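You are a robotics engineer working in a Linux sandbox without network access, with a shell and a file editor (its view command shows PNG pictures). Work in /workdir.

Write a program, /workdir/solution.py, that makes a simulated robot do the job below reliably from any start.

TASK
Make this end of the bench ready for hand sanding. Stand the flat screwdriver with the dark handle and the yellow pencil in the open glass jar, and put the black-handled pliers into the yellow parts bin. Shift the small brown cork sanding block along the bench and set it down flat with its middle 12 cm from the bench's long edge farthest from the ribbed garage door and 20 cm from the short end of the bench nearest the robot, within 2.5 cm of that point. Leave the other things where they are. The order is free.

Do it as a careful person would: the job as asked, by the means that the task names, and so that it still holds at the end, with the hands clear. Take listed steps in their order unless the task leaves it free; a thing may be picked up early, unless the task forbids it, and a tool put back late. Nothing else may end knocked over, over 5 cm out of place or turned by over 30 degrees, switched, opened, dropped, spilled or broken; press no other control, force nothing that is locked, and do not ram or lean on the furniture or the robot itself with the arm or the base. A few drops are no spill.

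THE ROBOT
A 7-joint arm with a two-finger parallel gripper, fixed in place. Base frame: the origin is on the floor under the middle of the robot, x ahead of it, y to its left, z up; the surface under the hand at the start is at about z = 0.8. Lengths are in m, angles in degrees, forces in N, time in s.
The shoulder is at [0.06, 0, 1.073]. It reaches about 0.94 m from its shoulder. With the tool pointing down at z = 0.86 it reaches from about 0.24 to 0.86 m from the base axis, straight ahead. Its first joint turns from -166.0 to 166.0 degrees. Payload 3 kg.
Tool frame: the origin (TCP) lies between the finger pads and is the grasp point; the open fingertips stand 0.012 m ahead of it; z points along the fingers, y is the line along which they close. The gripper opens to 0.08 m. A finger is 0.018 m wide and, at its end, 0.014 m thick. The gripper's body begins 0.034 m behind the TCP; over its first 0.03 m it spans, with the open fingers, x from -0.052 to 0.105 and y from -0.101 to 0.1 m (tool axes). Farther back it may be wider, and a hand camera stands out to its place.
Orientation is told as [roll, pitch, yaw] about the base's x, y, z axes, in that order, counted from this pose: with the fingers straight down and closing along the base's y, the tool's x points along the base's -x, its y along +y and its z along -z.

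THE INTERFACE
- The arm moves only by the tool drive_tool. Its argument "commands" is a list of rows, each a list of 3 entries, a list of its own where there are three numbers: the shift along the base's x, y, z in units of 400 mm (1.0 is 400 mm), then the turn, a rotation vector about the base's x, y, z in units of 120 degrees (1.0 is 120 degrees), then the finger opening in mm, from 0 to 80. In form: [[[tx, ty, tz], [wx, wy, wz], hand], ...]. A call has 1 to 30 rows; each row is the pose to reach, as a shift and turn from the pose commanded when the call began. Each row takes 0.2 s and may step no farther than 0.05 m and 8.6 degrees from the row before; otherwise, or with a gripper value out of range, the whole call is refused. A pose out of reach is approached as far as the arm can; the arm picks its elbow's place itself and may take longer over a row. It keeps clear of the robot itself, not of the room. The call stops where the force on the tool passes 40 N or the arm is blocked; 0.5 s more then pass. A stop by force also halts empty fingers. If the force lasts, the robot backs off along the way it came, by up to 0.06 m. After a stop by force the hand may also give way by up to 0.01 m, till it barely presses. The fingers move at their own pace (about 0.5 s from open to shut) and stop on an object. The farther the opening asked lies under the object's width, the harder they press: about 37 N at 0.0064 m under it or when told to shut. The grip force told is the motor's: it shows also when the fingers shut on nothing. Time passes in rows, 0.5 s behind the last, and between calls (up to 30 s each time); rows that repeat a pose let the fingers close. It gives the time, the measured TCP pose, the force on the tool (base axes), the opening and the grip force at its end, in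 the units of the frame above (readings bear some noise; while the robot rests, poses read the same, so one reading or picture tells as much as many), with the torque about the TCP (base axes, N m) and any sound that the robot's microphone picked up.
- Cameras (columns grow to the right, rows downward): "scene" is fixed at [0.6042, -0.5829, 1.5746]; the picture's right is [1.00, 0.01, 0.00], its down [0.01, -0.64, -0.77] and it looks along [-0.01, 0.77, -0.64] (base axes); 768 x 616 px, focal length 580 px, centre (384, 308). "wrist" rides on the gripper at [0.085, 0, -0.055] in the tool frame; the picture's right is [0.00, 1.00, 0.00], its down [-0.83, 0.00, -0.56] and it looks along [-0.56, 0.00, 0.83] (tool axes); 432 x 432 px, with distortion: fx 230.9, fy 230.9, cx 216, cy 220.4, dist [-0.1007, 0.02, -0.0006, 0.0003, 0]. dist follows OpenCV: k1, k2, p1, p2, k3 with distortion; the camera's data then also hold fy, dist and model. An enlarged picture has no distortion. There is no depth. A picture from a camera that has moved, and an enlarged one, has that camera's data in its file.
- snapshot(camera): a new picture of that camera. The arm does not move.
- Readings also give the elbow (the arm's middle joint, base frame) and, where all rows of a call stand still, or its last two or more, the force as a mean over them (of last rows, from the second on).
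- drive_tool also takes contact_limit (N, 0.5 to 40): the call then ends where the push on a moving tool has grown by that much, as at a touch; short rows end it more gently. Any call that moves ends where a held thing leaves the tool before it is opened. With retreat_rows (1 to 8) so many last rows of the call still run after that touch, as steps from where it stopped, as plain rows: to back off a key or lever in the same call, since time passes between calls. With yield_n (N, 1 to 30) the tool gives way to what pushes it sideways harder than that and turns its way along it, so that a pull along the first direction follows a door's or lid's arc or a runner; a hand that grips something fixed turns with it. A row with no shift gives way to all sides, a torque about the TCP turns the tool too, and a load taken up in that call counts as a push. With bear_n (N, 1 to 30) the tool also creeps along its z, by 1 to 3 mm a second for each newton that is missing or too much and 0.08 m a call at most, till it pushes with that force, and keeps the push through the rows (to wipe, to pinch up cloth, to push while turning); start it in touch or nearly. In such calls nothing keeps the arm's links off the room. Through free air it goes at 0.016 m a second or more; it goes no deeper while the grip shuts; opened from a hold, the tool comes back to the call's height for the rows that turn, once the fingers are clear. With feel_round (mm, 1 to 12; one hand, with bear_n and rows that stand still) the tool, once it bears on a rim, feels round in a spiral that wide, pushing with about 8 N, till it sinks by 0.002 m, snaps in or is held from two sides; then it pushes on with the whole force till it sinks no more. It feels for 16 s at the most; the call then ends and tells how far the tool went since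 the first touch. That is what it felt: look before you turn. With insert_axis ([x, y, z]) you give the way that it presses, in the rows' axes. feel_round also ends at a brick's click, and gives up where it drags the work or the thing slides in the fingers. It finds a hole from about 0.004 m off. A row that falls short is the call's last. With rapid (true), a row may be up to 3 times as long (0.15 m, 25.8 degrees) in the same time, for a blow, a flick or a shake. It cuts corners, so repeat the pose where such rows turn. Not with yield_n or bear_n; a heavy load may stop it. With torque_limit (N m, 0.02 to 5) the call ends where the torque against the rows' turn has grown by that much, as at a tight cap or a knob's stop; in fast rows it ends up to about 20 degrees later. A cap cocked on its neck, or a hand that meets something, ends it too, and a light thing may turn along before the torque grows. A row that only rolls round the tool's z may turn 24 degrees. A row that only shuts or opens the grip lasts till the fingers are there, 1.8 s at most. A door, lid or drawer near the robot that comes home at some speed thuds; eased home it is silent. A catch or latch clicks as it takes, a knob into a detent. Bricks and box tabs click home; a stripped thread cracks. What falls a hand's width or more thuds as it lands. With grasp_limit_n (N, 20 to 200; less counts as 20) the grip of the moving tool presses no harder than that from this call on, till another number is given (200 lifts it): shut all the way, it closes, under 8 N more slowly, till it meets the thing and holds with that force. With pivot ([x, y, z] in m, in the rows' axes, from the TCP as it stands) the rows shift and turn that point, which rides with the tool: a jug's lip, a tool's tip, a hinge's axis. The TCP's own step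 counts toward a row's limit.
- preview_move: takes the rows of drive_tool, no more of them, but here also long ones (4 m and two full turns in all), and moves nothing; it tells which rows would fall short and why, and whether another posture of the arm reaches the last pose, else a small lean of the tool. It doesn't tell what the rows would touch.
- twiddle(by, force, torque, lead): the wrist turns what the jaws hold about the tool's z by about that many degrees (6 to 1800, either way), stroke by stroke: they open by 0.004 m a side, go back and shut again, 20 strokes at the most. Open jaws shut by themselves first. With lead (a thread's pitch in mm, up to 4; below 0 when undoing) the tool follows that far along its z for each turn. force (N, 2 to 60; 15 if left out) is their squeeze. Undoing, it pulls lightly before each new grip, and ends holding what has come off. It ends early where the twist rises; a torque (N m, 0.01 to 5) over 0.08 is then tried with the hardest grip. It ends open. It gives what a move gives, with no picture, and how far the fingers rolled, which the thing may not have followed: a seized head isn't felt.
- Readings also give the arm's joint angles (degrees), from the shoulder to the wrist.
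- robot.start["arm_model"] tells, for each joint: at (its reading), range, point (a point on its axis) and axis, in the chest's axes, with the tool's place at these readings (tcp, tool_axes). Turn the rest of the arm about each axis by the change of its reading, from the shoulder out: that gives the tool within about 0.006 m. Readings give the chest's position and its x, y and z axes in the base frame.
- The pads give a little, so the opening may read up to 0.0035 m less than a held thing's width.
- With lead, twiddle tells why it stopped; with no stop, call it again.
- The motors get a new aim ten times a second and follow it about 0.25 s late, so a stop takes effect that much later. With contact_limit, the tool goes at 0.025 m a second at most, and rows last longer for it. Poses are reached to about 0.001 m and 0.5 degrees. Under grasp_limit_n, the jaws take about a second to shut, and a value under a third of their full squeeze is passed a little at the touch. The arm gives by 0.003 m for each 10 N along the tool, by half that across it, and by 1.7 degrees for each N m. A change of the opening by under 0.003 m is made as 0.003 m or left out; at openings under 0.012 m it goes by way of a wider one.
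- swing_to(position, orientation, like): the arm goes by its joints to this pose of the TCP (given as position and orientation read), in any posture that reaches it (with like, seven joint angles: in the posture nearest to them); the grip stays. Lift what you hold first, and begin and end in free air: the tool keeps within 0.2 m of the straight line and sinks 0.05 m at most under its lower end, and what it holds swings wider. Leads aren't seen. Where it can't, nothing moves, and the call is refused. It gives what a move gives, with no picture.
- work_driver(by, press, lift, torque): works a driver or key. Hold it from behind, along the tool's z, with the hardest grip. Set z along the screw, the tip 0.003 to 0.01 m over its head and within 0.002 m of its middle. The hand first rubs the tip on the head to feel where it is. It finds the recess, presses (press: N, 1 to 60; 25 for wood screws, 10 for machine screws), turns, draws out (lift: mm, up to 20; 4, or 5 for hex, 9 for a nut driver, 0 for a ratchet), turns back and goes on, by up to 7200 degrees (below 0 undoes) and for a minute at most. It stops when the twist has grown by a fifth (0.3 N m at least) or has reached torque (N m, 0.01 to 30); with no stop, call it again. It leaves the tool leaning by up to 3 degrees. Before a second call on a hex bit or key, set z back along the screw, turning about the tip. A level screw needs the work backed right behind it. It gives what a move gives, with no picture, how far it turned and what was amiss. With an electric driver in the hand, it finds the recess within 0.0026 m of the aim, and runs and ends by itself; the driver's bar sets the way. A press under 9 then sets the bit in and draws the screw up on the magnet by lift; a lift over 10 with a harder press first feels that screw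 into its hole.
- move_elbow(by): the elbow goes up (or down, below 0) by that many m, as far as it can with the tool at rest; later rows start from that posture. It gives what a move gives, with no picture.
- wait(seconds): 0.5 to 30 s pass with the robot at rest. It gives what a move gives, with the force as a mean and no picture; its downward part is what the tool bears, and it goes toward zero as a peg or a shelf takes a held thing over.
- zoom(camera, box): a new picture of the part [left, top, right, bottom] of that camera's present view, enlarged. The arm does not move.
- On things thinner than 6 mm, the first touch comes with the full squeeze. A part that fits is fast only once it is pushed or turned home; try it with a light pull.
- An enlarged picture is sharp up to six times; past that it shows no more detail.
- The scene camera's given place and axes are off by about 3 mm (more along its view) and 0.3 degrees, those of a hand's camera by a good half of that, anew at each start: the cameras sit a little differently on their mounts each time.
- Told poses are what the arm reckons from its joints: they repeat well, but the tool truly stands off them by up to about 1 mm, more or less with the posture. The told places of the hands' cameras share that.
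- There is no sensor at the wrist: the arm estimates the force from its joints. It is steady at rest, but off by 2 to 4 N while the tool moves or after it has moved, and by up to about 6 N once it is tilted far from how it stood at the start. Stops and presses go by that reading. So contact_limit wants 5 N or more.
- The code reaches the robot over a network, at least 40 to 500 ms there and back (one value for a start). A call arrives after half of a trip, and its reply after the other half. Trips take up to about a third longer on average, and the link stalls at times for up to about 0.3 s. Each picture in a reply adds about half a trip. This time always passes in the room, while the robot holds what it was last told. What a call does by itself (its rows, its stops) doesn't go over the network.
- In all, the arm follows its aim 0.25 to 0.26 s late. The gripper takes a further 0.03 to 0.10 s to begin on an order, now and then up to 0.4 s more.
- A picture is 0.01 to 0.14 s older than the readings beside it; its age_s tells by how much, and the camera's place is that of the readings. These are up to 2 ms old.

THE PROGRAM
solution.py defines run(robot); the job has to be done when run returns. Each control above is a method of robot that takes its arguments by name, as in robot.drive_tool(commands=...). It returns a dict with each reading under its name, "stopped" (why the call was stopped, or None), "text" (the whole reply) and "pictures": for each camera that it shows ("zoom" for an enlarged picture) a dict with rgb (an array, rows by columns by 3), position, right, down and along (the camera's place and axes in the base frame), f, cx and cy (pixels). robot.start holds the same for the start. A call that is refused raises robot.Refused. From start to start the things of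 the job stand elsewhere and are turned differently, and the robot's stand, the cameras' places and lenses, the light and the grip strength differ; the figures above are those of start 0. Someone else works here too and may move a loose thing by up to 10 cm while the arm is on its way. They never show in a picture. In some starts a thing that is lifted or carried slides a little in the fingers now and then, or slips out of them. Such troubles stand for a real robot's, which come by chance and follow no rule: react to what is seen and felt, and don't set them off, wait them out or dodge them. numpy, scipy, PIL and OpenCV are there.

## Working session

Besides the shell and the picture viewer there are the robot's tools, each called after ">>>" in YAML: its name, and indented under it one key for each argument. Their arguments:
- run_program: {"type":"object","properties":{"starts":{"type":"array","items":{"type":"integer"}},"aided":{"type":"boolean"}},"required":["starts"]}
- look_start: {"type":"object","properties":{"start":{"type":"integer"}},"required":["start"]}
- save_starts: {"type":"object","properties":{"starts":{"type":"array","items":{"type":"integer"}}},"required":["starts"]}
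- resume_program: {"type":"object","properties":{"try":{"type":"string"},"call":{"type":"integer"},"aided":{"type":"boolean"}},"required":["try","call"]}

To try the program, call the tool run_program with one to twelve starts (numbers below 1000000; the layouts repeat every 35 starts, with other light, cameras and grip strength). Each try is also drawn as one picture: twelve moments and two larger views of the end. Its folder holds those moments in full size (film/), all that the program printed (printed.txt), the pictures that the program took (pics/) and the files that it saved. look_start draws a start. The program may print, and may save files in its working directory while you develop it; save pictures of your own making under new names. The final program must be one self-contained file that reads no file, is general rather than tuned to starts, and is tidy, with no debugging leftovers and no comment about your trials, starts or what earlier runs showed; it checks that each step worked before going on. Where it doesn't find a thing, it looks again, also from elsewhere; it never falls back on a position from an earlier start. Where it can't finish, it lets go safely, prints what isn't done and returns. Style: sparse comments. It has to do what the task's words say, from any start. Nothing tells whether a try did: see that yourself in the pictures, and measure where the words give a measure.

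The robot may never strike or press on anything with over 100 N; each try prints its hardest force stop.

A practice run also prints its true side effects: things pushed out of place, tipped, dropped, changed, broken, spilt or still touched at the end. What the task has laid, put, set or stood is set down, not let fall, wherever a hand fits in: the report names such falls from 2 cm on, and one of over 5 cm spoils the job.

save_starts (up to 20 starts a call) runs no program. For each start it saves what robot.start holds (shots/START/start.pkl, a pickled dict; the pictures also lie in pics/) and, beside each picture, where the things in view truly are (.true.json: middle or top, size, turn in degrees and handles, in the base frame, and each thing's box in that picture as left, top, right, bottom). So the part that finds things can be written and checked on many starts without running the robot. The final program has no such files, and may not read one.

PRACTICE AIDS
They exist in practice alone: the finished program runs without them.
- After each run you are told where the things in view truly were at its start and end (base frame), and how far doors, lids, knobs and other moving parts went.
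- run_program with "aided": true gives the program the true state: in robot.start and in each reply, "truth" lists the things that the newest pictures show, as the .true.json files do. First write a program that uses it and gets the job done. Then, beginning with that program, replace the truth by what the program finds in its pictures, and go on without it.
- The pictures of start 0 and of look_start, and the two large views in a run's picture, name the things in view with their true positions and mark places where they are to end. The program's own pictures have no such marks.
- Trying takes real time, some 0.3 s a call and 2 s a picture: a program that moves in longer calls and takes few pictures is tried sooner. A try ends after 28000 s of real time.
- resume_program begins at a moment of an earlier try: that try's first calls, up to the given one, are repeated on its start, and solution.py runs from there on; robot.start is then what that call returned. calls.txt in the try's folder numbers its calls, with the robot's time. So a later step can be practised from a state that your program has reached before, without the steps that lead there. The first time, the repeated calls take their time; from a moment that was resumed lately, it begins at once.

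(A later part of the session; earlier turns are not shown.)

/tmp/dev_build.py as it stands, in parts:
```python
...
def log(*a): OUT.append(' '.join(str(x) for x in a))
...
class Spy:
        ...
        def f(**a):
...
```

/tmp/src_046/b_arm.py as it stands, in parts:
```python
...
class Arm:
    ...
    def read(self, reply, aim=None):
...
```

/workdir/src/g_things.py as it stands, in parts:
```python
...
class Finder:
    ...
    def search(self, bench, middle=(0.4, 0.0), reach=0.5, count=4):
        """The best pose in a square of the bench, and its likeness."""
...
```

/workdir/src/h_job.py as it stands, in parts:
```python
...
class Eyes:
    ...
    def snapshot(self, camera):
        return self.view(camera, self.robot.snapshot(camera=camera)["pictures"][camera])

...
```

View /workdir/runs/047_start179/film.png

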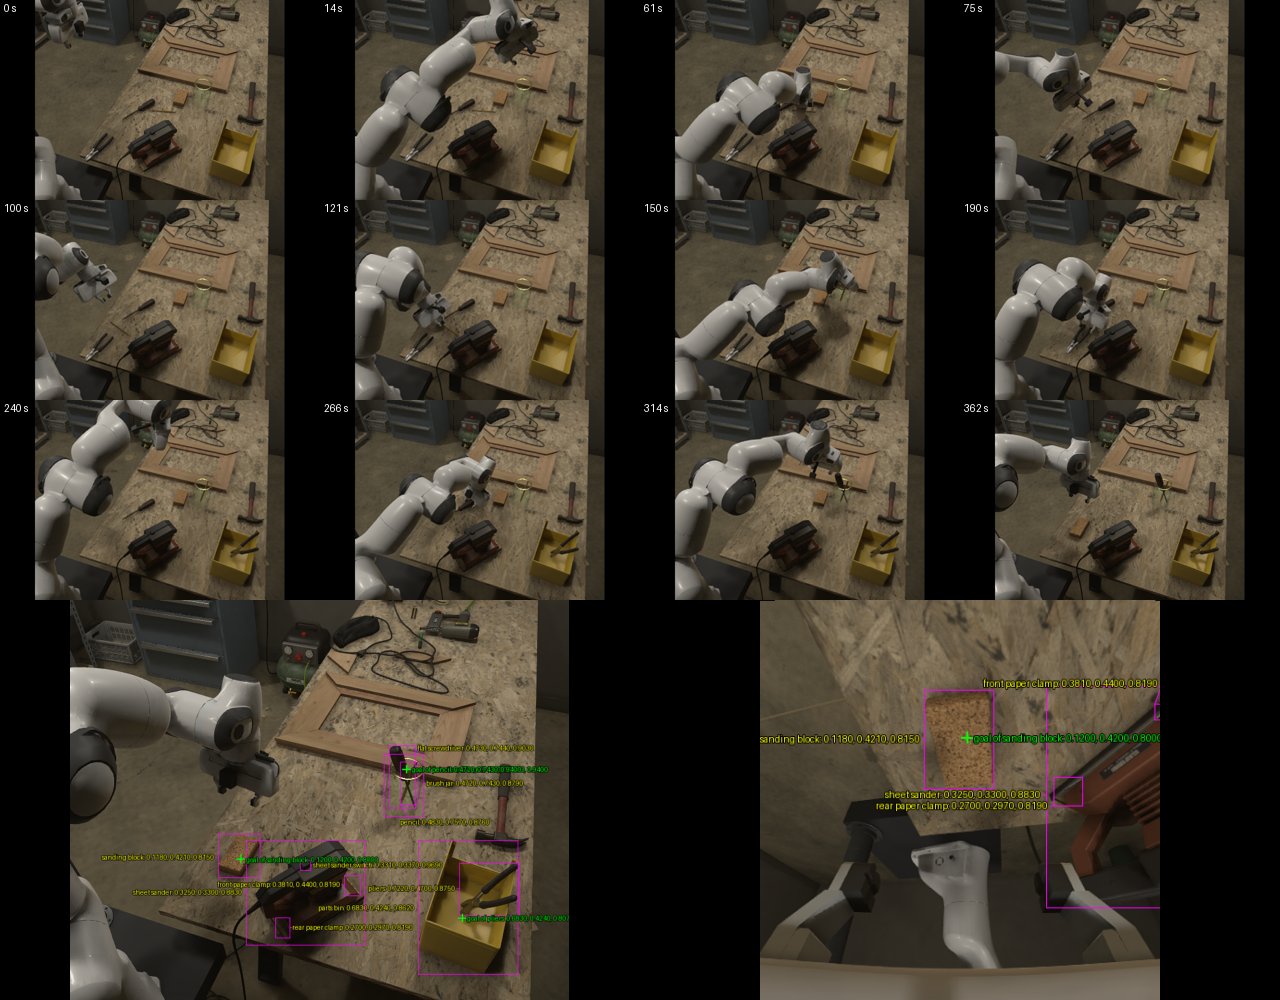

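```bash
cd /workdir; cp solution.py /tmp/solution_047.py; cp -r src /tmp/src_047; ls runs/047_start179 runs/047_start179/pics | head -20; sed -n 60,110p runs/047_start179/calls.txt | cut -c1-200; cat runs/047_start179/printed.txt
```

```text
runs/047_start179:
calls.txt
film
film.png
pics
printed.txt
solution.py

runs/047_start179/pics:
000_scene.json
000_scene.png
000_wrist.json
000_wrist.png
001_scene.json
001_scene.png
002_wrist.json
002_wrist.png
005_wrist.json
005_wrist.png
006_zoom.json
60 125.3 s zoom
61 130.5 s drive_tool
62 130.7 s snapshot
63 131.0 s zoom
64 133.4 s drive_tool
65 140.1 s drive_tool
66 146.8 s drive_tool
67 149.7 s drive_tool
68 149.9 s snapshot
69 150.2 s zoom
70 152.2 s drive_tool
71 153.5 s drive_tool
72 154.6 s drive_tool
73 154.8 s snapshot
74 155.2 s zoom
75 165.1 s drive_tool
76 165.3 s snapshot
77 165.6 s zoom
78 171.7 s drive_tool
79 171.9 s snapshot
80 172.2 s zoom
81 176.7 s drive_tool
82 179.2 s drive_tool
83 180.1 s drive_tool
84 180.3 s snapshot
85 180.6 s zoom
86 184.1 s drive_tool
87 185.4 s drive_tool
88 190.1 s drive_tool
89 191.5 s drive_tool
90 194.8 s drive_tool
91 195.1 s snapshot
92 195.3 s zoom
93 202.9 s drive_tool
94 204.5 s drive_tool
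95 208.1 s drive_tool
96 208.3 s snapshot
97 208.6 s zoom
98 211.7 s drive_tool
99 212.1 s snapshot
100 212.4 s zoom
101 217.1 s drive_tool
102 217.3 s snapshot
103 217.7 s zoom
104 220.7 s drive_tool
105 220.9 s snapshot
106 221.2 s zoom
107 240.1 s snapshot
108 240.6 s zoom
109 248.8 s drive_tool
110 250.9 s drive_tool
pliers: the pliers slipped out of the fingers
```

```bash
cd /workdir; ls runs/047_start179/pics | grep png | sed -n 45,62p | tr '\n' ' '; ls runs/047_start179/film; python - <<'E'
import cv2,numpy as np,glob
fs=[glob.glob(f'/workdir/runs/047_start179/pics/{n:03d}_*.png')[0] for n in (84,85,91,92,96,97)]
ims=[cv2.imread(f) for f in fs]
ims=[cv2.resize((255*np.clip(i/220,0,1)**.7).astype(np.uint8),(432,432) if i.shape[0]==i.shape[1] else (540,432)) for i in ims]
cv2.imwrite('v.png',np.vstack([np.hstack(ims[k:k+2]) for k in (0,2,4)]))
E
```

```text
110_wrist.png 111_zoom.png 116_wrist.png 117_zoom.png 119_wrist.png 120_zoom.png 123_wrist.png 124_zoom.png 126_wrist.png 127_zoom.png 128_wrist.png 130_zoom.png 135_wrist.png 136_zoom.png 138_wrist.png 139_zoom.png 142_wrist.png 144_zoom.png 00_0s.png
01_14s.png
02_61s.png
03_75s.png
04_100s.png
05_121s.png
06_150s.png
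07_190s.png
08_240s.png
09_266s.png
10_314s.png
11_362s.pngTraceback (most recent call last):
  File "<stdin>", line 2, in <module>
IndexError: list index out of range
```

View /workdir/v.png

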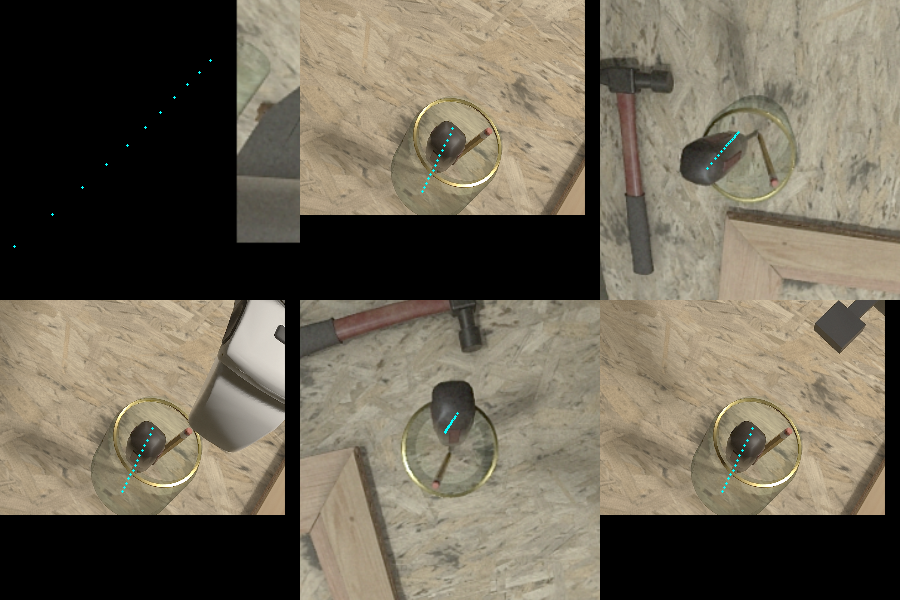

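```bash
cd /workdir; ls runs/047_start179/pics | grep png | tr '\n' ' '; python - <<'E'
import cv2,numpy as np,glob
al=sorted(glob.glob('/workdir/runs/047_start179/pics/*.png'))
fs=[f for f in al if 83<=int(f.split('/')[-1][:3])<=100][:6]; print(fs)
ims=[cv2.imread(f) for f in fs]
ims=[cv2.resize((255*np.clip(i/220,0,1)**.7).astype(np.uint8),(480,432)) for i in ims]
while len(ims)<6: ims.append(ims[0]*0)
cv2.imwrite('v.png',np.vstack([np.hstack(ims[k:k+2]) for k in (0,2,4)]))
E
```

```text
000_scene.png 000_wrist.png 001_scene.png 002_wrist.png 005_wrist.png 006_zoom.png 008_wrist.png 009_zoom.png 012_wrist.png 013_zoom.png 015_wrist.png 016_zoom.png 020_wrist.png 021_zoom.png 024_wrist.png 025_zoom.png 030_wrist.png 031_zoom.png 036_wrist.png 037_zoom.png 040_wrist.png 041_zoom.png 050_wrist.png 051_zoom.png 054_wrist.png 055_zoom.png 058_wrist.png 059_zoom.png 064_wrist.png 065_zoom.png 072_wrist.png 073_zoom.png 076_wrist.png 077_zoom.png 084_wrist.png 085_zoom.png 089_wrist.png 090_zoom.png 093_wrist.png 094_zoom.png 096_wrist.png 097_zoom.png 102_wrist.png 103_zoom.png 110_wrist.png 111_zoom.png 116_wrist.png 117_zoom.png 119_wrist.png 120_zoom.png 123_wrist.png 124_zoom.png 126_wrist.png 127_zoom.png 128_wrist.png 130_zoom.png 135_wrist.png 136_zoom.png 138_wrist.png 139_zoom.png 142_wrist.png 144_zoom.png 148_wrist.png 149_zoom.png 151_wrist.png 152_zoom.png 160_wrist.png 161_zoom.png 165_wrist.png 166_zoom.png 167_wrist.png 168_zoom.png 171_wrist.png 172_zoom.png 174_wrist.png 175_zoom.png 178_wrist.png 179_zoom.png 184_wrist.png 185_zoom.png 188_wrist.png 189_zoom.png 197_wrist.png 198_zoom.png ['/workdir/runs/047_start179/pics/084_wrist.png', '/workdir/runs/047_start179/pics/085_zoom.png', '/workdir/runs/047_start179/pics/089_wrist.png', '/workdir/runs/047_start179/pics/090_zoom.png',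 '/workdir/runs/047_start179/pics/093_wrist.png', '/workdir/runs/047_start179/pics/094_zoom.png']
```

View /workdir/v.png

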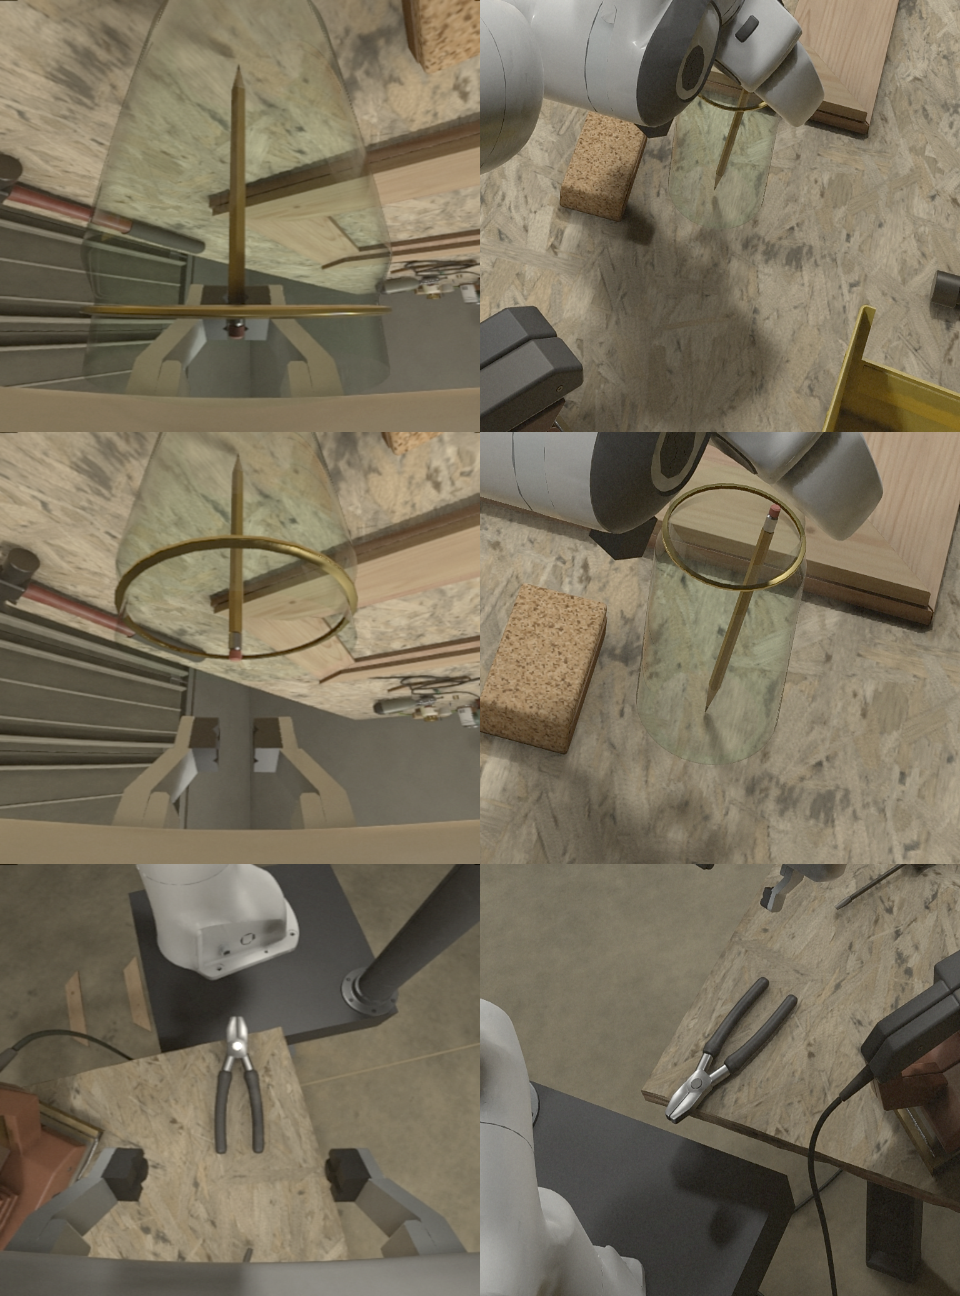

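```bash
cd /workdir; python - <<'E'
import cv2,numpy as np,glob
al=sorted(glob.glob('/workdir/runs/047_start179/pics/*.png'))
fs=[f for f in al if 102<=int(f.split('/')[-1][:3])<=117][:6]; print(fs)
ims=[cv2.imread(f) for f in fs]
ims=[cv2.resize((255*np.clip(i/220,0,1)**.7).astype(np.uint8),(440,400)) for i in ims]
cv2.imwrite('v.png',np.vstack([np.hstack(ims[k::2]) for k in (0,1)]))
E
cat runs/047_start179/pics/110_wrist.json | head -c 600
```

```text
['/workdir/runs/047_start179/pics/102_wrist.png', '/workdir/runs/047_start179/pics/103_zoom.png', '/workdir/runs/047_start179/pics/110_wrist.png', '/workdir/runs/047_start179/pics/111_zoom.png', '/workdir/runs/047_start179/pics/116_wrist.png', '/workdir/runs/047_start179/pics/117_zoom.png']
{"position": [0.1487, 0.3942, 1.1947], "right": [-0.9689, 0.2475, -0.0009], "down": [0.2454, 0.9602, -0.1336], "along": [-0.0322, -0.1297, -0.991], "f": 230.9, "cx": 216.0, "cy": 220.4, "fy": 230.9, "dist": [-0.1007, 0.02, -0.0006, 0.0003, 0], "model": "radial", "age_s": 0.077}
```

View /workdir/v.png

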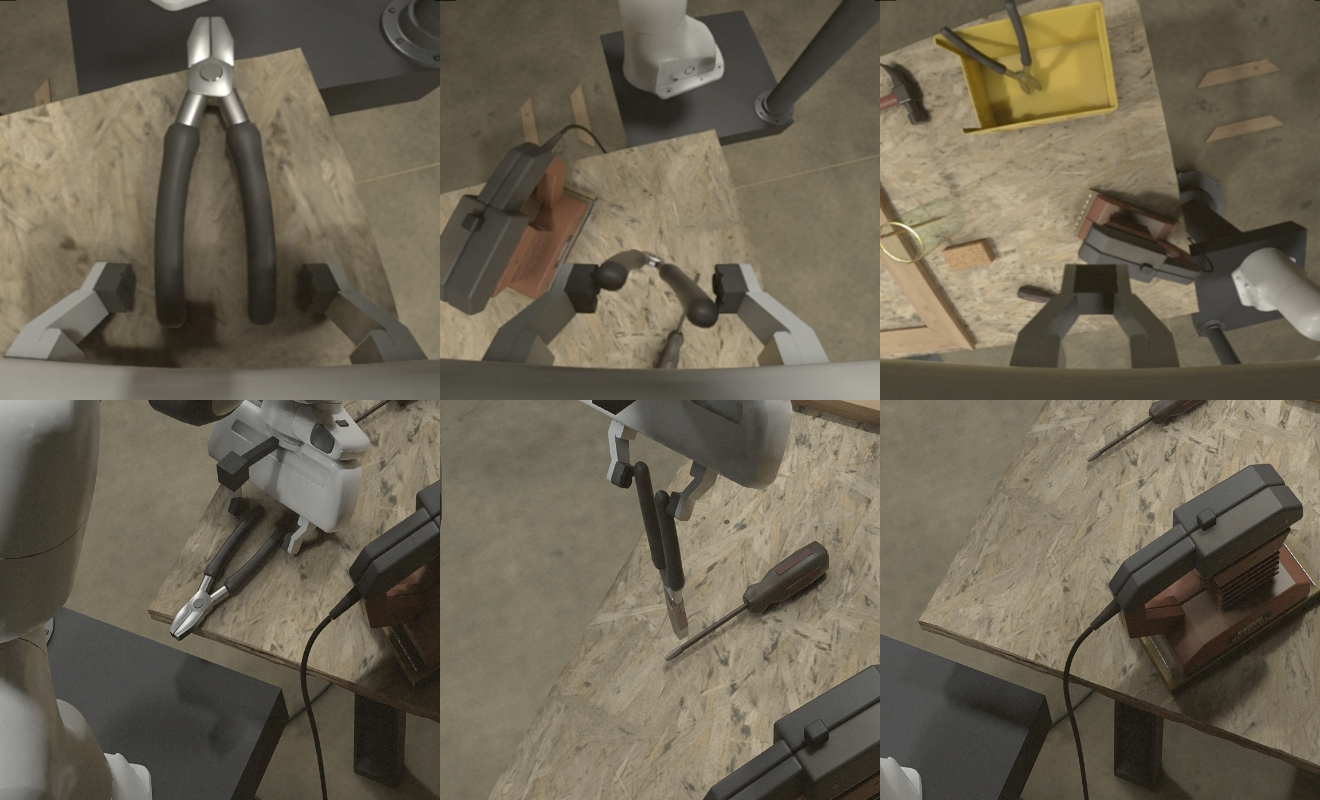

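```bash
cd /workdir/dev && cat > t_tw.py <<'E'
import glob,re,sys
for d in sorted(glob.glob('/workdir/runs/0*')):
    r=int(d.split('/')[-1][:3])
    if r<int(sys.argv[1]): continue
    try: L=open(d+'/log.txt').read().split('\n')
    except: continue
    cur=None; out=[]
    for l in L:
        if l.startswith('== take pliers'):
            cur=[]; out.append(cur); continue
        if cur is None: continue
        if l.startswith(('== take','== confirm','== survey')): cur=None; continue
        if l.startswith('=='): cur.append(l.split()[1][:4].upper()); continue
        if l.startswith('PRINT'): cur.append('!!'+l[14:40]); continue
        m=re.search(r' op ([\d.]+) pliers t(\S+)',l)
        if m: cur.append(f'{float(m[1])*1000:.1f}'+('*' if 'left the' in l else ''))
        elif l.startswith('   hold pliers'): cur.append('h'+l.split()[-1])
    for c in out:
        if c: print(d.split('/')[-1].replace('_start',':'),' '.join(c))
E
python t_tw.py 18 | cut -c1-170 > /tmp/tw.txt; wc -l /tmp/tw.txt; grep -v "DROP" /tmp/tw.txt | head -150
```

```text
221 /tmp/tw.txt
022:96 23.3 23.3 h180 LAY 23.3 h180 23.3 23.3 23.3
022:96 54.2 54.2 h168 PUT_ 54.2 h168 54.2 54.2 54.0
022:97 52.1 52.1 h-20 LAY 52.1 h-20 52.1 52.1 52.1
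022:97 54.3 54.3 h42 PUT_ 54.0 54.0 h46 54.0 54.0 h46 54.0 54.0 53.8 53.8
023:104 h42 PUT_ h42
023:105 h-160 LAY h-160
023:105 h155 PUT_ h155
023:106 h-180 LAY h-180
023:106 h150 PUT_ h150
023:107 h-0 LAY h-0
023:107 h42 PUT_ h49 h49
023:108 h0 LAY h0
023:108 h165 PUT_ h164 h164
023:109 h42 PUT_ h42
023:110 h15 PUT_ h22 h22
023:111 h-160 LAY h-156
023:111 h165 PUT_ h165
023:112 h20 LAY h20
023:112 h166 PUT_ h169
023:113 h93 PUT_ h93
023:114 h165 PUT_ !!the pliers cannot be broug PUT_ LAY h165
023:114 h150 PUT_ h150
023:115 h180 PUT_ h169 h169 h169 h169 !!the pliers did not go down PUT_ LAY h169
023:115 h179 PUT_ h179
026:103 54.0 0.0* 0.0 !!the pliers slipped out of  PUT_
026:103 54.0 54.0 h82 PUT_ 54.0 53.6 53.6 h82 53.6 53.6 52.2 h26
026:108 51.8 51.8 h-0 LAY 51.8 h-0 51.8 51.8 51.8
026:108 54.4 54.4 h165 PUT_ 54.2 h167 54.2 54.2 54.2 54.2 54.2 h171 54.2
026:113 54.2 54.2 h80 PUT_ 54.2 h80 54.2 54.2 54.2 h44
026:115 54.3 54.3 h-180 PUT_ 54.3 54.3 h-180 54.3 54.3 54.3 h-173
027:105 23.7 23.7 h-160 LAY 23.7 h-160 23.7 23.7 23.7
027:105 54.1 54.1 h150 PUT_ 54.1 h150 53.8 53.8 53.8 53.8 53.8 53.8 53.8 53.8 h150 53.8 53.8 53.8 h150 53.8 53.8 53.8 53.8 53.8 53.8 53.8 53.8 h150 53.8
027:111 23.8 0.0* 0.0 !!the pliers slipped out of  PUT_
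027:111 23.8 0.0* 0.0 !!the pliers slipped out of  PUT_
027:111 23.2 23.2 h180 LAY 23.2 23.2 23.2 h-169 23.2 h-169 23.5 23.2 23.2
027:111 54.2 54.2 h180 PUT_ 54.2 54.2 h177 54.2 54.2 54.0 54.0 54.0 54.0 54.0 h-176
027:114 54.0 54.0 h164 PUT_ !!the pliers cannot be broug PUT_ LAY 54.2 54.2 h164 53.8 53.8 53.8 53.8 53.8
027:114 54.0 54.0 h151 PUT_ 54.0 h151 54.0 54.0 54.0 54.0 h151 54.0
027:115 54.3 54.3 h-180 PUT_ 54.3 54.1 h176 54.1 54.1 54.1 54.1 54.1 54.1 h176 54.1
028:116 h42 PUT_ h46 h40
028:117 h15 PUT_ h15 h15
028:118 h167 PUT_ h167 h174
028:119 h180 PUT_ h180 h-175
028:120 h180 LAY h180
028:120 h15 PUT_ h14 h14
028:121 h20 LAY h20 h20 !!the pliers met something o PUT_ LAY h20 h97 h97
028:121 h42 PUT_ h42 h42
028:122 h-160 LAY h-160
028:122 h42 PUT_ h42 h42
028:123 h0 LAY h0
028:123 h165 PUT_ h165 h165
028:124 !!the pliers slipped out of  PUT_
028:124 h30 PUT_ h30 h30
028:125 h165 PUT_ h165 h165
028:126 h30 PUT_ h30 h19
028:127 !!the pliers slipped out of  PUT_
028:127 h45 PUT_ h45 h45
029:116 54.0 54.0 h42 PUT_ 54.0 54.0 54.0 h42 54.0 54.0 54.0 54.0 54.0 54.0 54.0 h42 54.0 54.0
029:117 54.5 54.5 h15 PUT_ 54.5 h15 54.5 54.5 54.1 54.1 h15 54.1 54.5
029:121 54.5 53.8 h96 LAY 53.8 53.8 53.8 h95 53.8 53.8 53.1 53.1 53.1 53.1 53.1 53.1 53.1 52.8 52.5 h93 52.5 52.5 52.5 52.5 52.5 52.5 52.5 52.5 !!something is in the way 
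029:121 54.1 54.1 h165 PUT_ 54.1 h165 54.1 54.1 54.1 54.1 54.1 h165 54.1 54.1
032:134 52.5 51.8 h-20 LAY 0.0* 0.0 !!the pliers slipped out of  PUT_
032:134 52.6 52.6 h-178 LAY 52.6 h180 52.6 52.6 52.6 52.6 52.5
032:134 54.2 0.0* 0.0 !!the pliers slipped out of  PUT_
032:134 54.2 54.2 h43 PUT_ 54.2 h43 54.2 54.2 54.2 h36 54.2 54.2
032:135 54.2 0.0* 0.0 !!the pliers slipped out of  PUT_
032:137 52.7 52.7 h-158 LAY 52.1 52.1 h-158 51.6 51.6 51.6
032:137 54.3 54.3 h164 PUT_ 54.3 h164 54.3 54.3 54.3 54.3 54.3 h164 54.3 54.0
034:145 54.3 54.3 54.3 54.3 h15 PUT_ 54.3 h15 54.3 54.3 54.0 h4 54.0 54.0
034:146 23.6 23.6 0.0* 0.0 !!the pliers slipped out of  PUT_
034:146 23.8 0.0* 0.0 !!the pliers slipped out of  PUT_
034:146 52.4 0.0* 0.0 !!the pliers slipped out of  PUT_
034:149 52.4 52.4 52.4 52.4 h0 LAY 52.4 52.4 h0 52.1 52.1 52.1
034:149 54.1 54.1 h150 PUT_ 54.1 h150 54.1 54.1 53.9 53.9 54.1 h150 54.1 54.1
034:151 54.4 54.2 54.2 54.2 54.4 h61 PUT_ 54.4 54.4 54.4 54.4 h61 54.4 54.4 54.2 h40 54.2 54.2
034:153 54.7 54.7 54.7 54.4 h165 PUT_ 0.0* 0.0 !!the pliers slipped out of  PUT_
034:153 54.4 54.4 54.4 54.4 h162 PUT_ 54.4 h162 54.4 54.4 54.4 54.4 h162 54.4 54.4
034:154 54.3 54.3 54.3 54.3 h180 PUT_ 54.3 54.3 h180 54.3 54.3 54.3 54.3 h180 54.3 54.3
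034:160 54.3 54.3 54.3 54.3 54.3 h165 PUT_ 54.3 h165 54.3 54.3 54.3 h165 54.1 54.3
034:163 54.0 54.0 54.0 54.0 h150 PUT_ 54.0 h150 54.0 54.0 53.8 h159 53.8 54.0
034:169 52.5 52.5 52.5 52.5 52.5 h0 LAY 52.5 52.5 h0 52.2 52.2 52.2
034:169 54.2 54.2 h68 PUT_ 54.2 54.2 54.2 h68 54.2 54.2 54.2 54.2 54.2 54.2 54.2 h31 54.2 54.0
034:170 54.2 54.2 54.2 54.2 54.1 h42 PUT_ 54.2 54.2 h42 54.2 54.2 54.2 h32 54.2 54.2
034:172 52.6 52.6 52.6 52.6 h-160 LAY 52.6 52.6 h-160 52.6 52.6 52.6
034:172 54.2 54.2 h167 PUT_ 54.2 h167 54.2 54.2 54.0 h174 54.0 54.2
034:174 54.8 54.6 54.6 0.0* 0.0 !!the pliers slipped out of  PUT_
034:174 54.8 54.6 54.6 0.0* 0.0 !!the pliers slipped out of  PUT_
034:174 53.2 53.2 53.2 53.2 h-161 LAY 53.2 53.2 h-161 53.2 53.2 53.2
034:174 54.6 54.6 54.6 54.8 h165 PUT_ 54.6 h168 54.6 54.6 54.6 54.4 54.4 54.4 54.4 h173 54.4 54.4
035:146 23.6 23.7 h-162 LAY 23.7 h-162 23.7 23.7 23.6 23.5 23.5
035:146 54.5 54.5 h165 PUT_ 54.6 h165 54.6 54.6 54.5 h165 54.5 65.5
036:140 54.1 54.1 54.1 54.1 h150 PUT_ 54.1 54.1 h150 54.1 54.1 54.1 54.1 54.1 h157 54.1 66.0
036:147 !!the fingers did not close  PUT_
036:147 52.6 52.6 h-160 LAY 52.6 h-160 52.6 52.6 52.6
036:147 54.0 54.0 h168 PUT_ 54.4 h168 54.4 54.4 54.0 h175 54.0 66.2
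036:150 !!found no way to bring the  PUT_
036:150 !!found no way to bring the  PUT_
036:150 !!found no way to bring the  PUT_
036:150 !!found no way to bring the  PUT_
036:150 !!found no way to bring the  PUT_
036:150 !!found no way to bring the  PUT_
036:150 23.8 0.0* 0.0 !!the pliers slipped out of  PUT_
036:150 23.8 0.0* 0.0 !!the pliers slipped out of  PUT_
036:155 55.2 0.0* 0.0 !!the pliers slipped out of  PUT_
036:155 54.0 54.0 54.0 54.2 h15 PUT_ 54.0 h15 54.0 54.0 54.0 54.0 54.0 h7 54.0 66.0
036:159 !!found no way to bring the  PUT_
036:159 !!found no way to bring the  PUT_
036:159 !!found no way to bring the  PUT_
036:159 !!found no way to bring the  PUT_
036:159 !!found no way to bring the  PUT_
036:159 !!found no way to bring the  PUT_
036:159 !!found no way to bring the  PUT_
037:150 !!found no way to bring the  PUT_
037:150 !!found no way to bring the  PUT_
037:150 !!the fingers did not close  PUT_
037:150 !!the fingers did not close  PUT_
037:150 !!found no way to bring the  PUT_
037:150 !!found no way to bring the  PUT_
038:159 !!found no way to bring the  PUT_
038:159 !!found no way to bring the  PUT_
038:159 !!the fingers did not close  PUT_
038:159 !!lost sight of the pliers PUT_
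038:159 !!lost sight of the pliers PUT_
038:159 !!lost sight of the pliers PUT_
038:159 !!lost sight of the pliers PUT_
038:159 !!lost sight of the pliers PUT_
039:155 54.0 54.0 54.0 54.0 h15 PUT_ 54.0 h15 54.0 54.0 54.0 h6 54.0 66.0
040:150 !!found no way to bring the  PUT_
040:150 !!found no way to bring the  PUT_
040:150 48.3 48.3 48.3 48.3 h180 LAY 48.3 48.3 h-179 48.3 48.3 48.3 48.3
040:150 54.0 54.0 h168 PUT_ 54.0 h168 54.0 54.0 54.0 h173 54.0 65.9
041:159 !!found no way to bring the  PUT_
041:159 !!found no way to bring the  PUT_
041:159 23.5 23.5 h-22 LAY 23.5 23.5 h-7 23.5 23.5 h-8 23.5 23.5 23.5 23.5 23.5 23.5
041:159 54.3 54.0 54.0 54.0 h30 PUT_ 54.0 h34 54.0 54.0 54.0 54.0 54.3 h24 54.0 66.1
042:102 49.5 49.5 h20 LAY 49.5 49.5 h34 49.5 h34 49.5 49.5 49.5
042:102 54.3 54.3 h165 PUT_ 54.3 h167 54.3 54.3 54.3 h173 54.3 66.5
042:134 !!found no way to bring the  PUT_
042:134 !!found no way to bring the  PUT_
042:134 !!found no way to bring the  PUT_
042:134 !!found no way to bring the  PUT_
042:134 !!found no way to bring the  PUT_
042:134 !!found no way to bring the  PUT_
042:135 54.3 54.3 54.3 54.3 h15 PUT_ 53.1 h55 52.9 52.9 52.9 h55 52.9 52.9 52.9 52.8 52.8 52.8 52.8 52.6 52.6 h55 52.6 52.5 51.7 50.3 h76 50.3 50.3 h76 50.3 50.3 50.0 50.
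042:135 !!found no way to bring the  PUT_
042:137 54.0 54.0 h42 PUT_ 54.0 h47 54.0 54.0 h47 54.0 54.0 54.0 54.0 h47 54.0 65.9
042:141 !!found no way to bring the  PUT_
042:141 !!the fingers did not close  PUT_
042:141 !!found no way to bring the  PUT_
042:141 !!found no way to bring the  PUT_
```

```bash
cd /workdir && cat > solution.py <<'E'
def run(robot):
    def show(r):
        print({k: r.get(k) for k in ("time", "position", "orientation", "opening", "grasp_force", "wrist_force", "ft_torque")})
    show(robot.start)
    for k in range(3):
        r = robot.snapshot(camera="scene")
        print([x for x in r.get("truth", []) if x["name"] == "pliers"])
        show(robot.wait(seconds=3))
E
```

```text
(no output)
```

>>> resume_program:
  try: "047_start179"
  call: 90
  aided: true

```text
start 179: the program ran to its end; ended at 207 s after 6 calls; force stops 0; side effects: bench pliers is still touched; bench pliers/arm is still touched; picture: runs/048_start179/film.png
truly, at the start (base frame, m): flat screwdriver middle [0.164, 0.569, 0.813], turned -123.0 degrees; brush jar middle [0.472, 0.743, 0.879], turned -22.0 degrees; pencil middle [0.289, 0.609, 0.804], turned -77.0 degrees; pliers middle [0.062, 0.285, 0.808], turned -103.0 degrees; parts bin middle [0.68, 0.424, 0.862], turned 174.0 degrees; sanding block middle [0.36, 0.731, 0.815], turned -90.0 degrees; bench top top [0.42, 1.44, 0.8], turned -90.0 degrees
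truly, at the end (base frame, m): flat screwdriver middle [0.164, 0.569, 0.813], turned -123.0 degrees; brush jar middle [0.472, 0.743, 0.879], turned -22.0 degrees; pencil middle [0.483, 0.757, 0.876], turned -32.0 degrees; pliers middle [0.154, 0.425, 1.018], turned -6.0 degrees; parts bin middle [0.68, 0.424, 0.862], turned 174.0 degrees; sanding block middle [0.36, 0.731, 0.815], turned -90.0 degrees; bench top top [0.42, 1.44, 0.8], turned -90.0 degrees; sheet sander switch middle [0.331, 0.337, 0.969], slid to 0.0 (shut 0.0, open 0.01); sheet sander middle [0.325, 0.33, 0.883], turned 52.0 degrees; rear paper clamp middle [0.27, 0.297, 0.819], turned to -0.0 degrees (shut 0.0, open 70.0); front paper clamp middle [0.381, 0.44, 0.819], turned to -0.0 degrees (shut 0.0, open 70.0)
truly, parts that move: sheet sander switch slides from 0 (shut) to 10 (open) mm: 0 at the start, 0 to 0 on the way, 0 at the end; front paper clamp turns from 0 (shut) to 70 (open) degrees: -0 at the start, -0 to -0 on the way, -0 at the end; rear paper clamp turns from 0 (shut) to 70 (open) degrees: -0 at the start, -0 to -0 on the way, -0 at the end
{'time': 194.8, 'position': [0.1556, 0.4203, 1.097], 'orientation': [-0.1, 41.9, 75.6], 'opening': 0.0512, 'grasp_force': 19.1, 'wrist_force': [-1.1, -1.3, -3.3], 'ft_torque': [0.2, 0.01, 0.04]}
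[{'name': 'pliers', 'centre': [0.154, 0.425, 1.017], 'size': [0.173, 0.04, 0.016], 'yaw': -6.0, 'tilt': 92, 'foot_top_z': [0.93, 1.105], 'handles': [[0.157, 0.42, 1.058]]}]
{'time': 198.8, 'position': [0.1555, 0.4202, 1.0974], 'orientation': [-0.1, 41.8, 75.6], 'opening': 0.0512, 'grasp_force': 18.6, 'wrist_force': [-0.3, -0.7, -3.0], 'ft_torque': [0.11, 0.1, 0.03]}
[{'name': 'pliers', 'centre': [0.154, 0.425, 1.018], 'size': [0.173, 0.04, 0.016], 'yaw': -6.0, 'tilt': 92, 'foot_top_z': [0.93, 1.105], 'handles': [[0.157, 0.42, 1.059]]}]
{'time': 202.9, 'position': [0.1555, 0.4202, 1.0974], 'orientation': [-0.1, 41.8, 75.6], 'opening': 0.0512, 'grasp_force': 18.7, 'wrist_force': [-0.4, -0.8, -3.0], 'ft_torque': [0.12, 0.1, 0.04]}
[{'name': 'pliers', 'centre': [0.154, 0.425, 1.018], 'size': [0.173, 0.04, 0.016], 'yaw': -6.0, 'tilt': 92, 'foot_top_z': [0.93, 1.105], 'handles': [[0.157, 0.42, 1.059]]}]
{'time': 206.9, 'position': [0.1555, 0.4202, 1.0974], 'orientation': [-0.1, 41.8, 75.6], 'opening': 0.0512, 'grasp_force': 19.3, 'wrist_force': [-0.5, -0.8, -3.0], 'ft_torque': [0.12, 0.09, 0.03]}
```

```bash
cd /workdir && cat > solution.py <<'E'
def run(robot):
    r = robot.start
    print({k: r.get(k) for k in ("time", "position", "orientation", "opening", "grasp_force", "wrist_force", "stopped", "sound")})
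    r = robot.snapshot(camera="scene")
    print([x for x in r.get("truth", []) if x["name"] == "pliers"])
E
```

```text
(no output)
```

>>> resume_program:
  try: "047_start179"
  call: 87
  aided: true

```text
start 179: the program ran to its end; ended at 186 s after 1 calls; force stops 0; side effects: bench pliers is still touched; bench pliers/arm is still touched; picture: runs/049_start179/film.png
truly, at the start (base frame, m): flat screwdriver middle [0.164, 0.569, 0.813], turned -123.0 degrees; brush jar middle [0.472, 0.743, 0.879], turned -22.0 degrees; pencil middle [0.289, 0.609, 0.804], turned -77.0 degrees; pliers middle [0.062, 0.285, 0.808], turned -103.0 degrees; parts bin middle [0.68, 0.424, 0.862], turned 174.0 degrees; sanding block middle [0.36, 0.731, 0.815], turned -90.0 degrees; bench top top [0.42, 1.44, 0.8], turned -90.0 degrees
truly, at the end (base frame, m): flat screwdriver middle [0.164, 0.569, 0.813], turned -123.0 degrees; brush jar middle [0.472, 0.743, 0.879], turned -22.0 degrees; pencil middle [0.483, 0.757, 0.876], turned -32.0 degrees; pliers middle [0.062, 0.285, 0.813], turned -103.0 degrees; parts bin middle [0.68, 0.424, 0.862], turned 174.0 degrees; sanding block middle [0.36, 0.731, 0.815], turned -90.0 degrees; bench top top [0.42, 1.44, 0.8], turned -90.0 degrees; rear paper clamp middle [0.27, 0.297, 0.819], turned to -0.0 degrees (shut 0.0, open 70.0); sheet sander middle [0.325, 0.33, 0.883], turned 52.0 degrees; sheet sander switch middle [0.331, 0.337, 0.969], slid to 0.0 (shut 0.0, open 0.01); front paper clamp middle [0.381, 0.44, 0.819], turned to -0.0 degrees (shut 0.0, open 70.0)
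truly, parts that move: sheet sander switch slides from 0 (shut) to 10 (open) mm: 0 at the start, 0 to 0 on the way, 0 at the end; front paper clamp turns from 0 (shut) to 70 (open) degrees: -0 at the start, -0 to -0 on the way, -0 at the end; rear paper clamp turns from 0 (shut) to 70 (open) degrees: -0 at the start, -0 to -0 on the way, -0 at the end
{'time': 185.4, 'position': [0.0847, 0.3495, 0.8306], 'orientation': [-0.1, 41.9, 75.6], 'opening': 0.0544, 'grasp_force': 21.1, 'wrist_force': [-1.0, 0.4, -3.5], 'stopped': None, 'sound': None}
[{'name': 'pliers', 'centre': [0.062, 0.285, 0.813], 'size': [0.173, 0.04, 0.016], 'yaw': -103.0, 'tilt': 7, 'foot_top_z': [0.794, 0.832], 'handles': [[0.079, 0.322, 0.818]]}]
```

>>> resume_program:
  try: "047_start179"
  call: 88
  aided: true

```text
start 179: the program ran to its end; ended at 191 s after 1 calls; force stops 0; side effects: bench pliers is still touched; bench pliers/arm is still touched; picture: runs/050_start179/film.png
truly, at the start (base frame, m): flat screwdriver middle [0.164, 0.569, 0.813], turned -123.0 degrees; brush jar middle [0.472, 0.743, 0.879], turned -22.0 degrees; pencil middle [0.289, 0.609, 0.804], turned -77.0 degrees; pliers middle [0.062, 0.285, 0.808], turned -103.0 degrees; parts bin middle [0.68, 0.424, 0.862], turned 174.0 degrees; sanding block middle [0.36, 0.731, 0.815], turned -90.0 degrees; bench top top [0.42, 1.44, 0.8], turned -90.0 degrees
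truly, at the end (base frame, m): flat screwdriver middle [0.164, 0.569, 0.813], turned -123.0 degrees; brush jar middle [0.472, 0.743, 0.879], turned -22.0 degrees; pencil middle [0.483, 0.757, 0.876], turned -32.0 degrees; pliers middle [0.133, 0.356, 0.814], turned -103.0 degrees; parts bin middle [0.68, 0.424, 0.862], turned 174.0 degrees; sanding block middle [0.36, 0.731, 0.815], turned -90.0 degrees; bench top top [0.42, 1.44, 0.8], turned -90.0 degrees; rear paper clamp middle [0.27, 0.297, 0.819], turned to -0.0 degrees (shut 0.0, open 70.0); sheet sander middle [0.325, 0.33, 0.883], turned 52.0 degrees; front paper clamp middle [0.381, 0.44, 0.819], turned to -0.0 degrees (shut 0.0, open 70.0); sheet sander switch middle [0.331, 0.337, 0.969], slid to 0.0 (shut 0.0, open 0.01)
truly, parts that move: rear paper clamp turns from 0 (shut) to 70 (open) degrees: -0 at the start, -0 to -0 on the way, -0 at the end; sheet sander switch slides from 0 (shut) to 10 (open) mm: 0 at the start, 0 to 0 on the way, 0 at the end; front paper clamp turns from 0 (shut) to 70 (open) degrees: -0 at the start, -0 to -0 on the way, -0 at the end
{'time': 190.1, 'position': [0.1557, 0.4201, 0.8303], 'orientation': [-0.1, 42.1, 75.5], 'opening': 0.0544, 'grasp_force': 21.1, 'wrist_force': [0.3, -0.8, -1.5], 'stopped': None, 'sound': None}
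[{'name': 'pliers', 'centre': [0.133, 0.356, 0.814], 'size': [0.173, 0.04, 0.016], 'yaw': -103.0, 'tilt': 6, 'foot_top_z': [0.796, 0.832], 'handles': [[0.15, 0.393, 0.819]]}]
```

>>> resume_program:
  try: "047_start179"
  call: 93
  aided: true

```text
start 179: the program ran to its end; ended at 203 s after 1 calls; force stops 0; side effects: bench pliers was dropped, not set down; pliers was let fall 14 cm into its place; picture: runs/051_start179/film.png
truly, at the start (base frame, m): flat screwdriver middle [0.164, 0.569, 0.813], turned -123.0 degrees; brush jar middle [0.472, 0.743, 0.879], turned -22.0 degrees; pencil middle [0.289, 0.609, 0.804], turned -77.0 degrees; pliers middle [0.062, 0.285, 0.808], turned -103.0 degrees; parts bin middle [0.68, 0.424, 0.862], turned 174.0 degrees; sanding block middle [0.36, 0.731, 0.815], turned -90.0 degrees; bench top top [0.42, 1.44, 0.8], turned -90.0 degrees
truly, at the end (base frame, m): flat screwdriver middle [0.164, 0.569, 0.813], turned -123.0 degrees; brush jar middle [0.472, 0.743, 0.879], turned -22.0 degrees; pencil middle [0.483, 0.757, 0.876], turned -32.0 degrees; pliers middle [0.722, 0.47, 0.875], turned -149.0 degrees; parts bin middle [0.683, 0.424, 0.862], turned 174.0 degrees; sanding block middle [0.36, 0.731, 0.815], turned -90.0 degrees; bench top top [0.42, 1.44, 0.8], turned -90.0 degrees; sheet sander switch middle [0.331, 0.337, 0.969], slid to 0.0 (shut 0.0, open 0.01); front paper clamp middle [0.381, 0.44, 0.819], turned to -0.0 degrees (shut 0.0, open 70.0); sheet sander middle [0.325, 0.33, 0.883], turned 52.0 degrees; claw hammer middle [0.754, 0.837, 0.813], turned -90.0 degrees
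truly, parts that move: sheet sander switch slides from 0 (shut) to 10 (open) mm: 0 at the start, 0 to 0 on the way, 0 at the end; rear paper clamp turns from 0 (shut) to 70 (open) degrees: -0 at the start, -0 to -0 on the way, -0 at the end; front paper clamp turns from 0 (shut) to 70 (open) degrees: -0 at the start, -0 to -0 on the way, -0 at the end
{'time': 202.9, 'position': [0.6513, 0.4297, 1.097], 'orientation': [0.8, 3.0, 83.4], 'opening': 0.0, 'grasp_force': 16.6, 'wrist_force': [0.0, 0.1, -1.0], 'stopped': 'stopped in row 29: the held thing left the tool; the commanded pose is now the measured one', 'sound': None}
[{'name': 'pliers', 'centre': [0.722, 0.47, 0.875], 'size': [0.173, 0.04, 0.016], 'yaw': -149.0, 'tilt': 59, 'foot_top_z': [0.796, 0.954], 'handles': [[0.744, 0.475, 0.91]]}]
```

```bash
cd /workdir && cat > solution.py <<'E'
def run(robot):
    r = robot.drive_tool(commands=[[[0, 0, 0], [0, 0, 0], 0]] * 6)
    f = [r["grasp_force"]] + [robot.wait(seconds=0.5)["grasp_force"] for _ in range(2)]
    print("GRIP", f)
E
```

```text
(no output)
```

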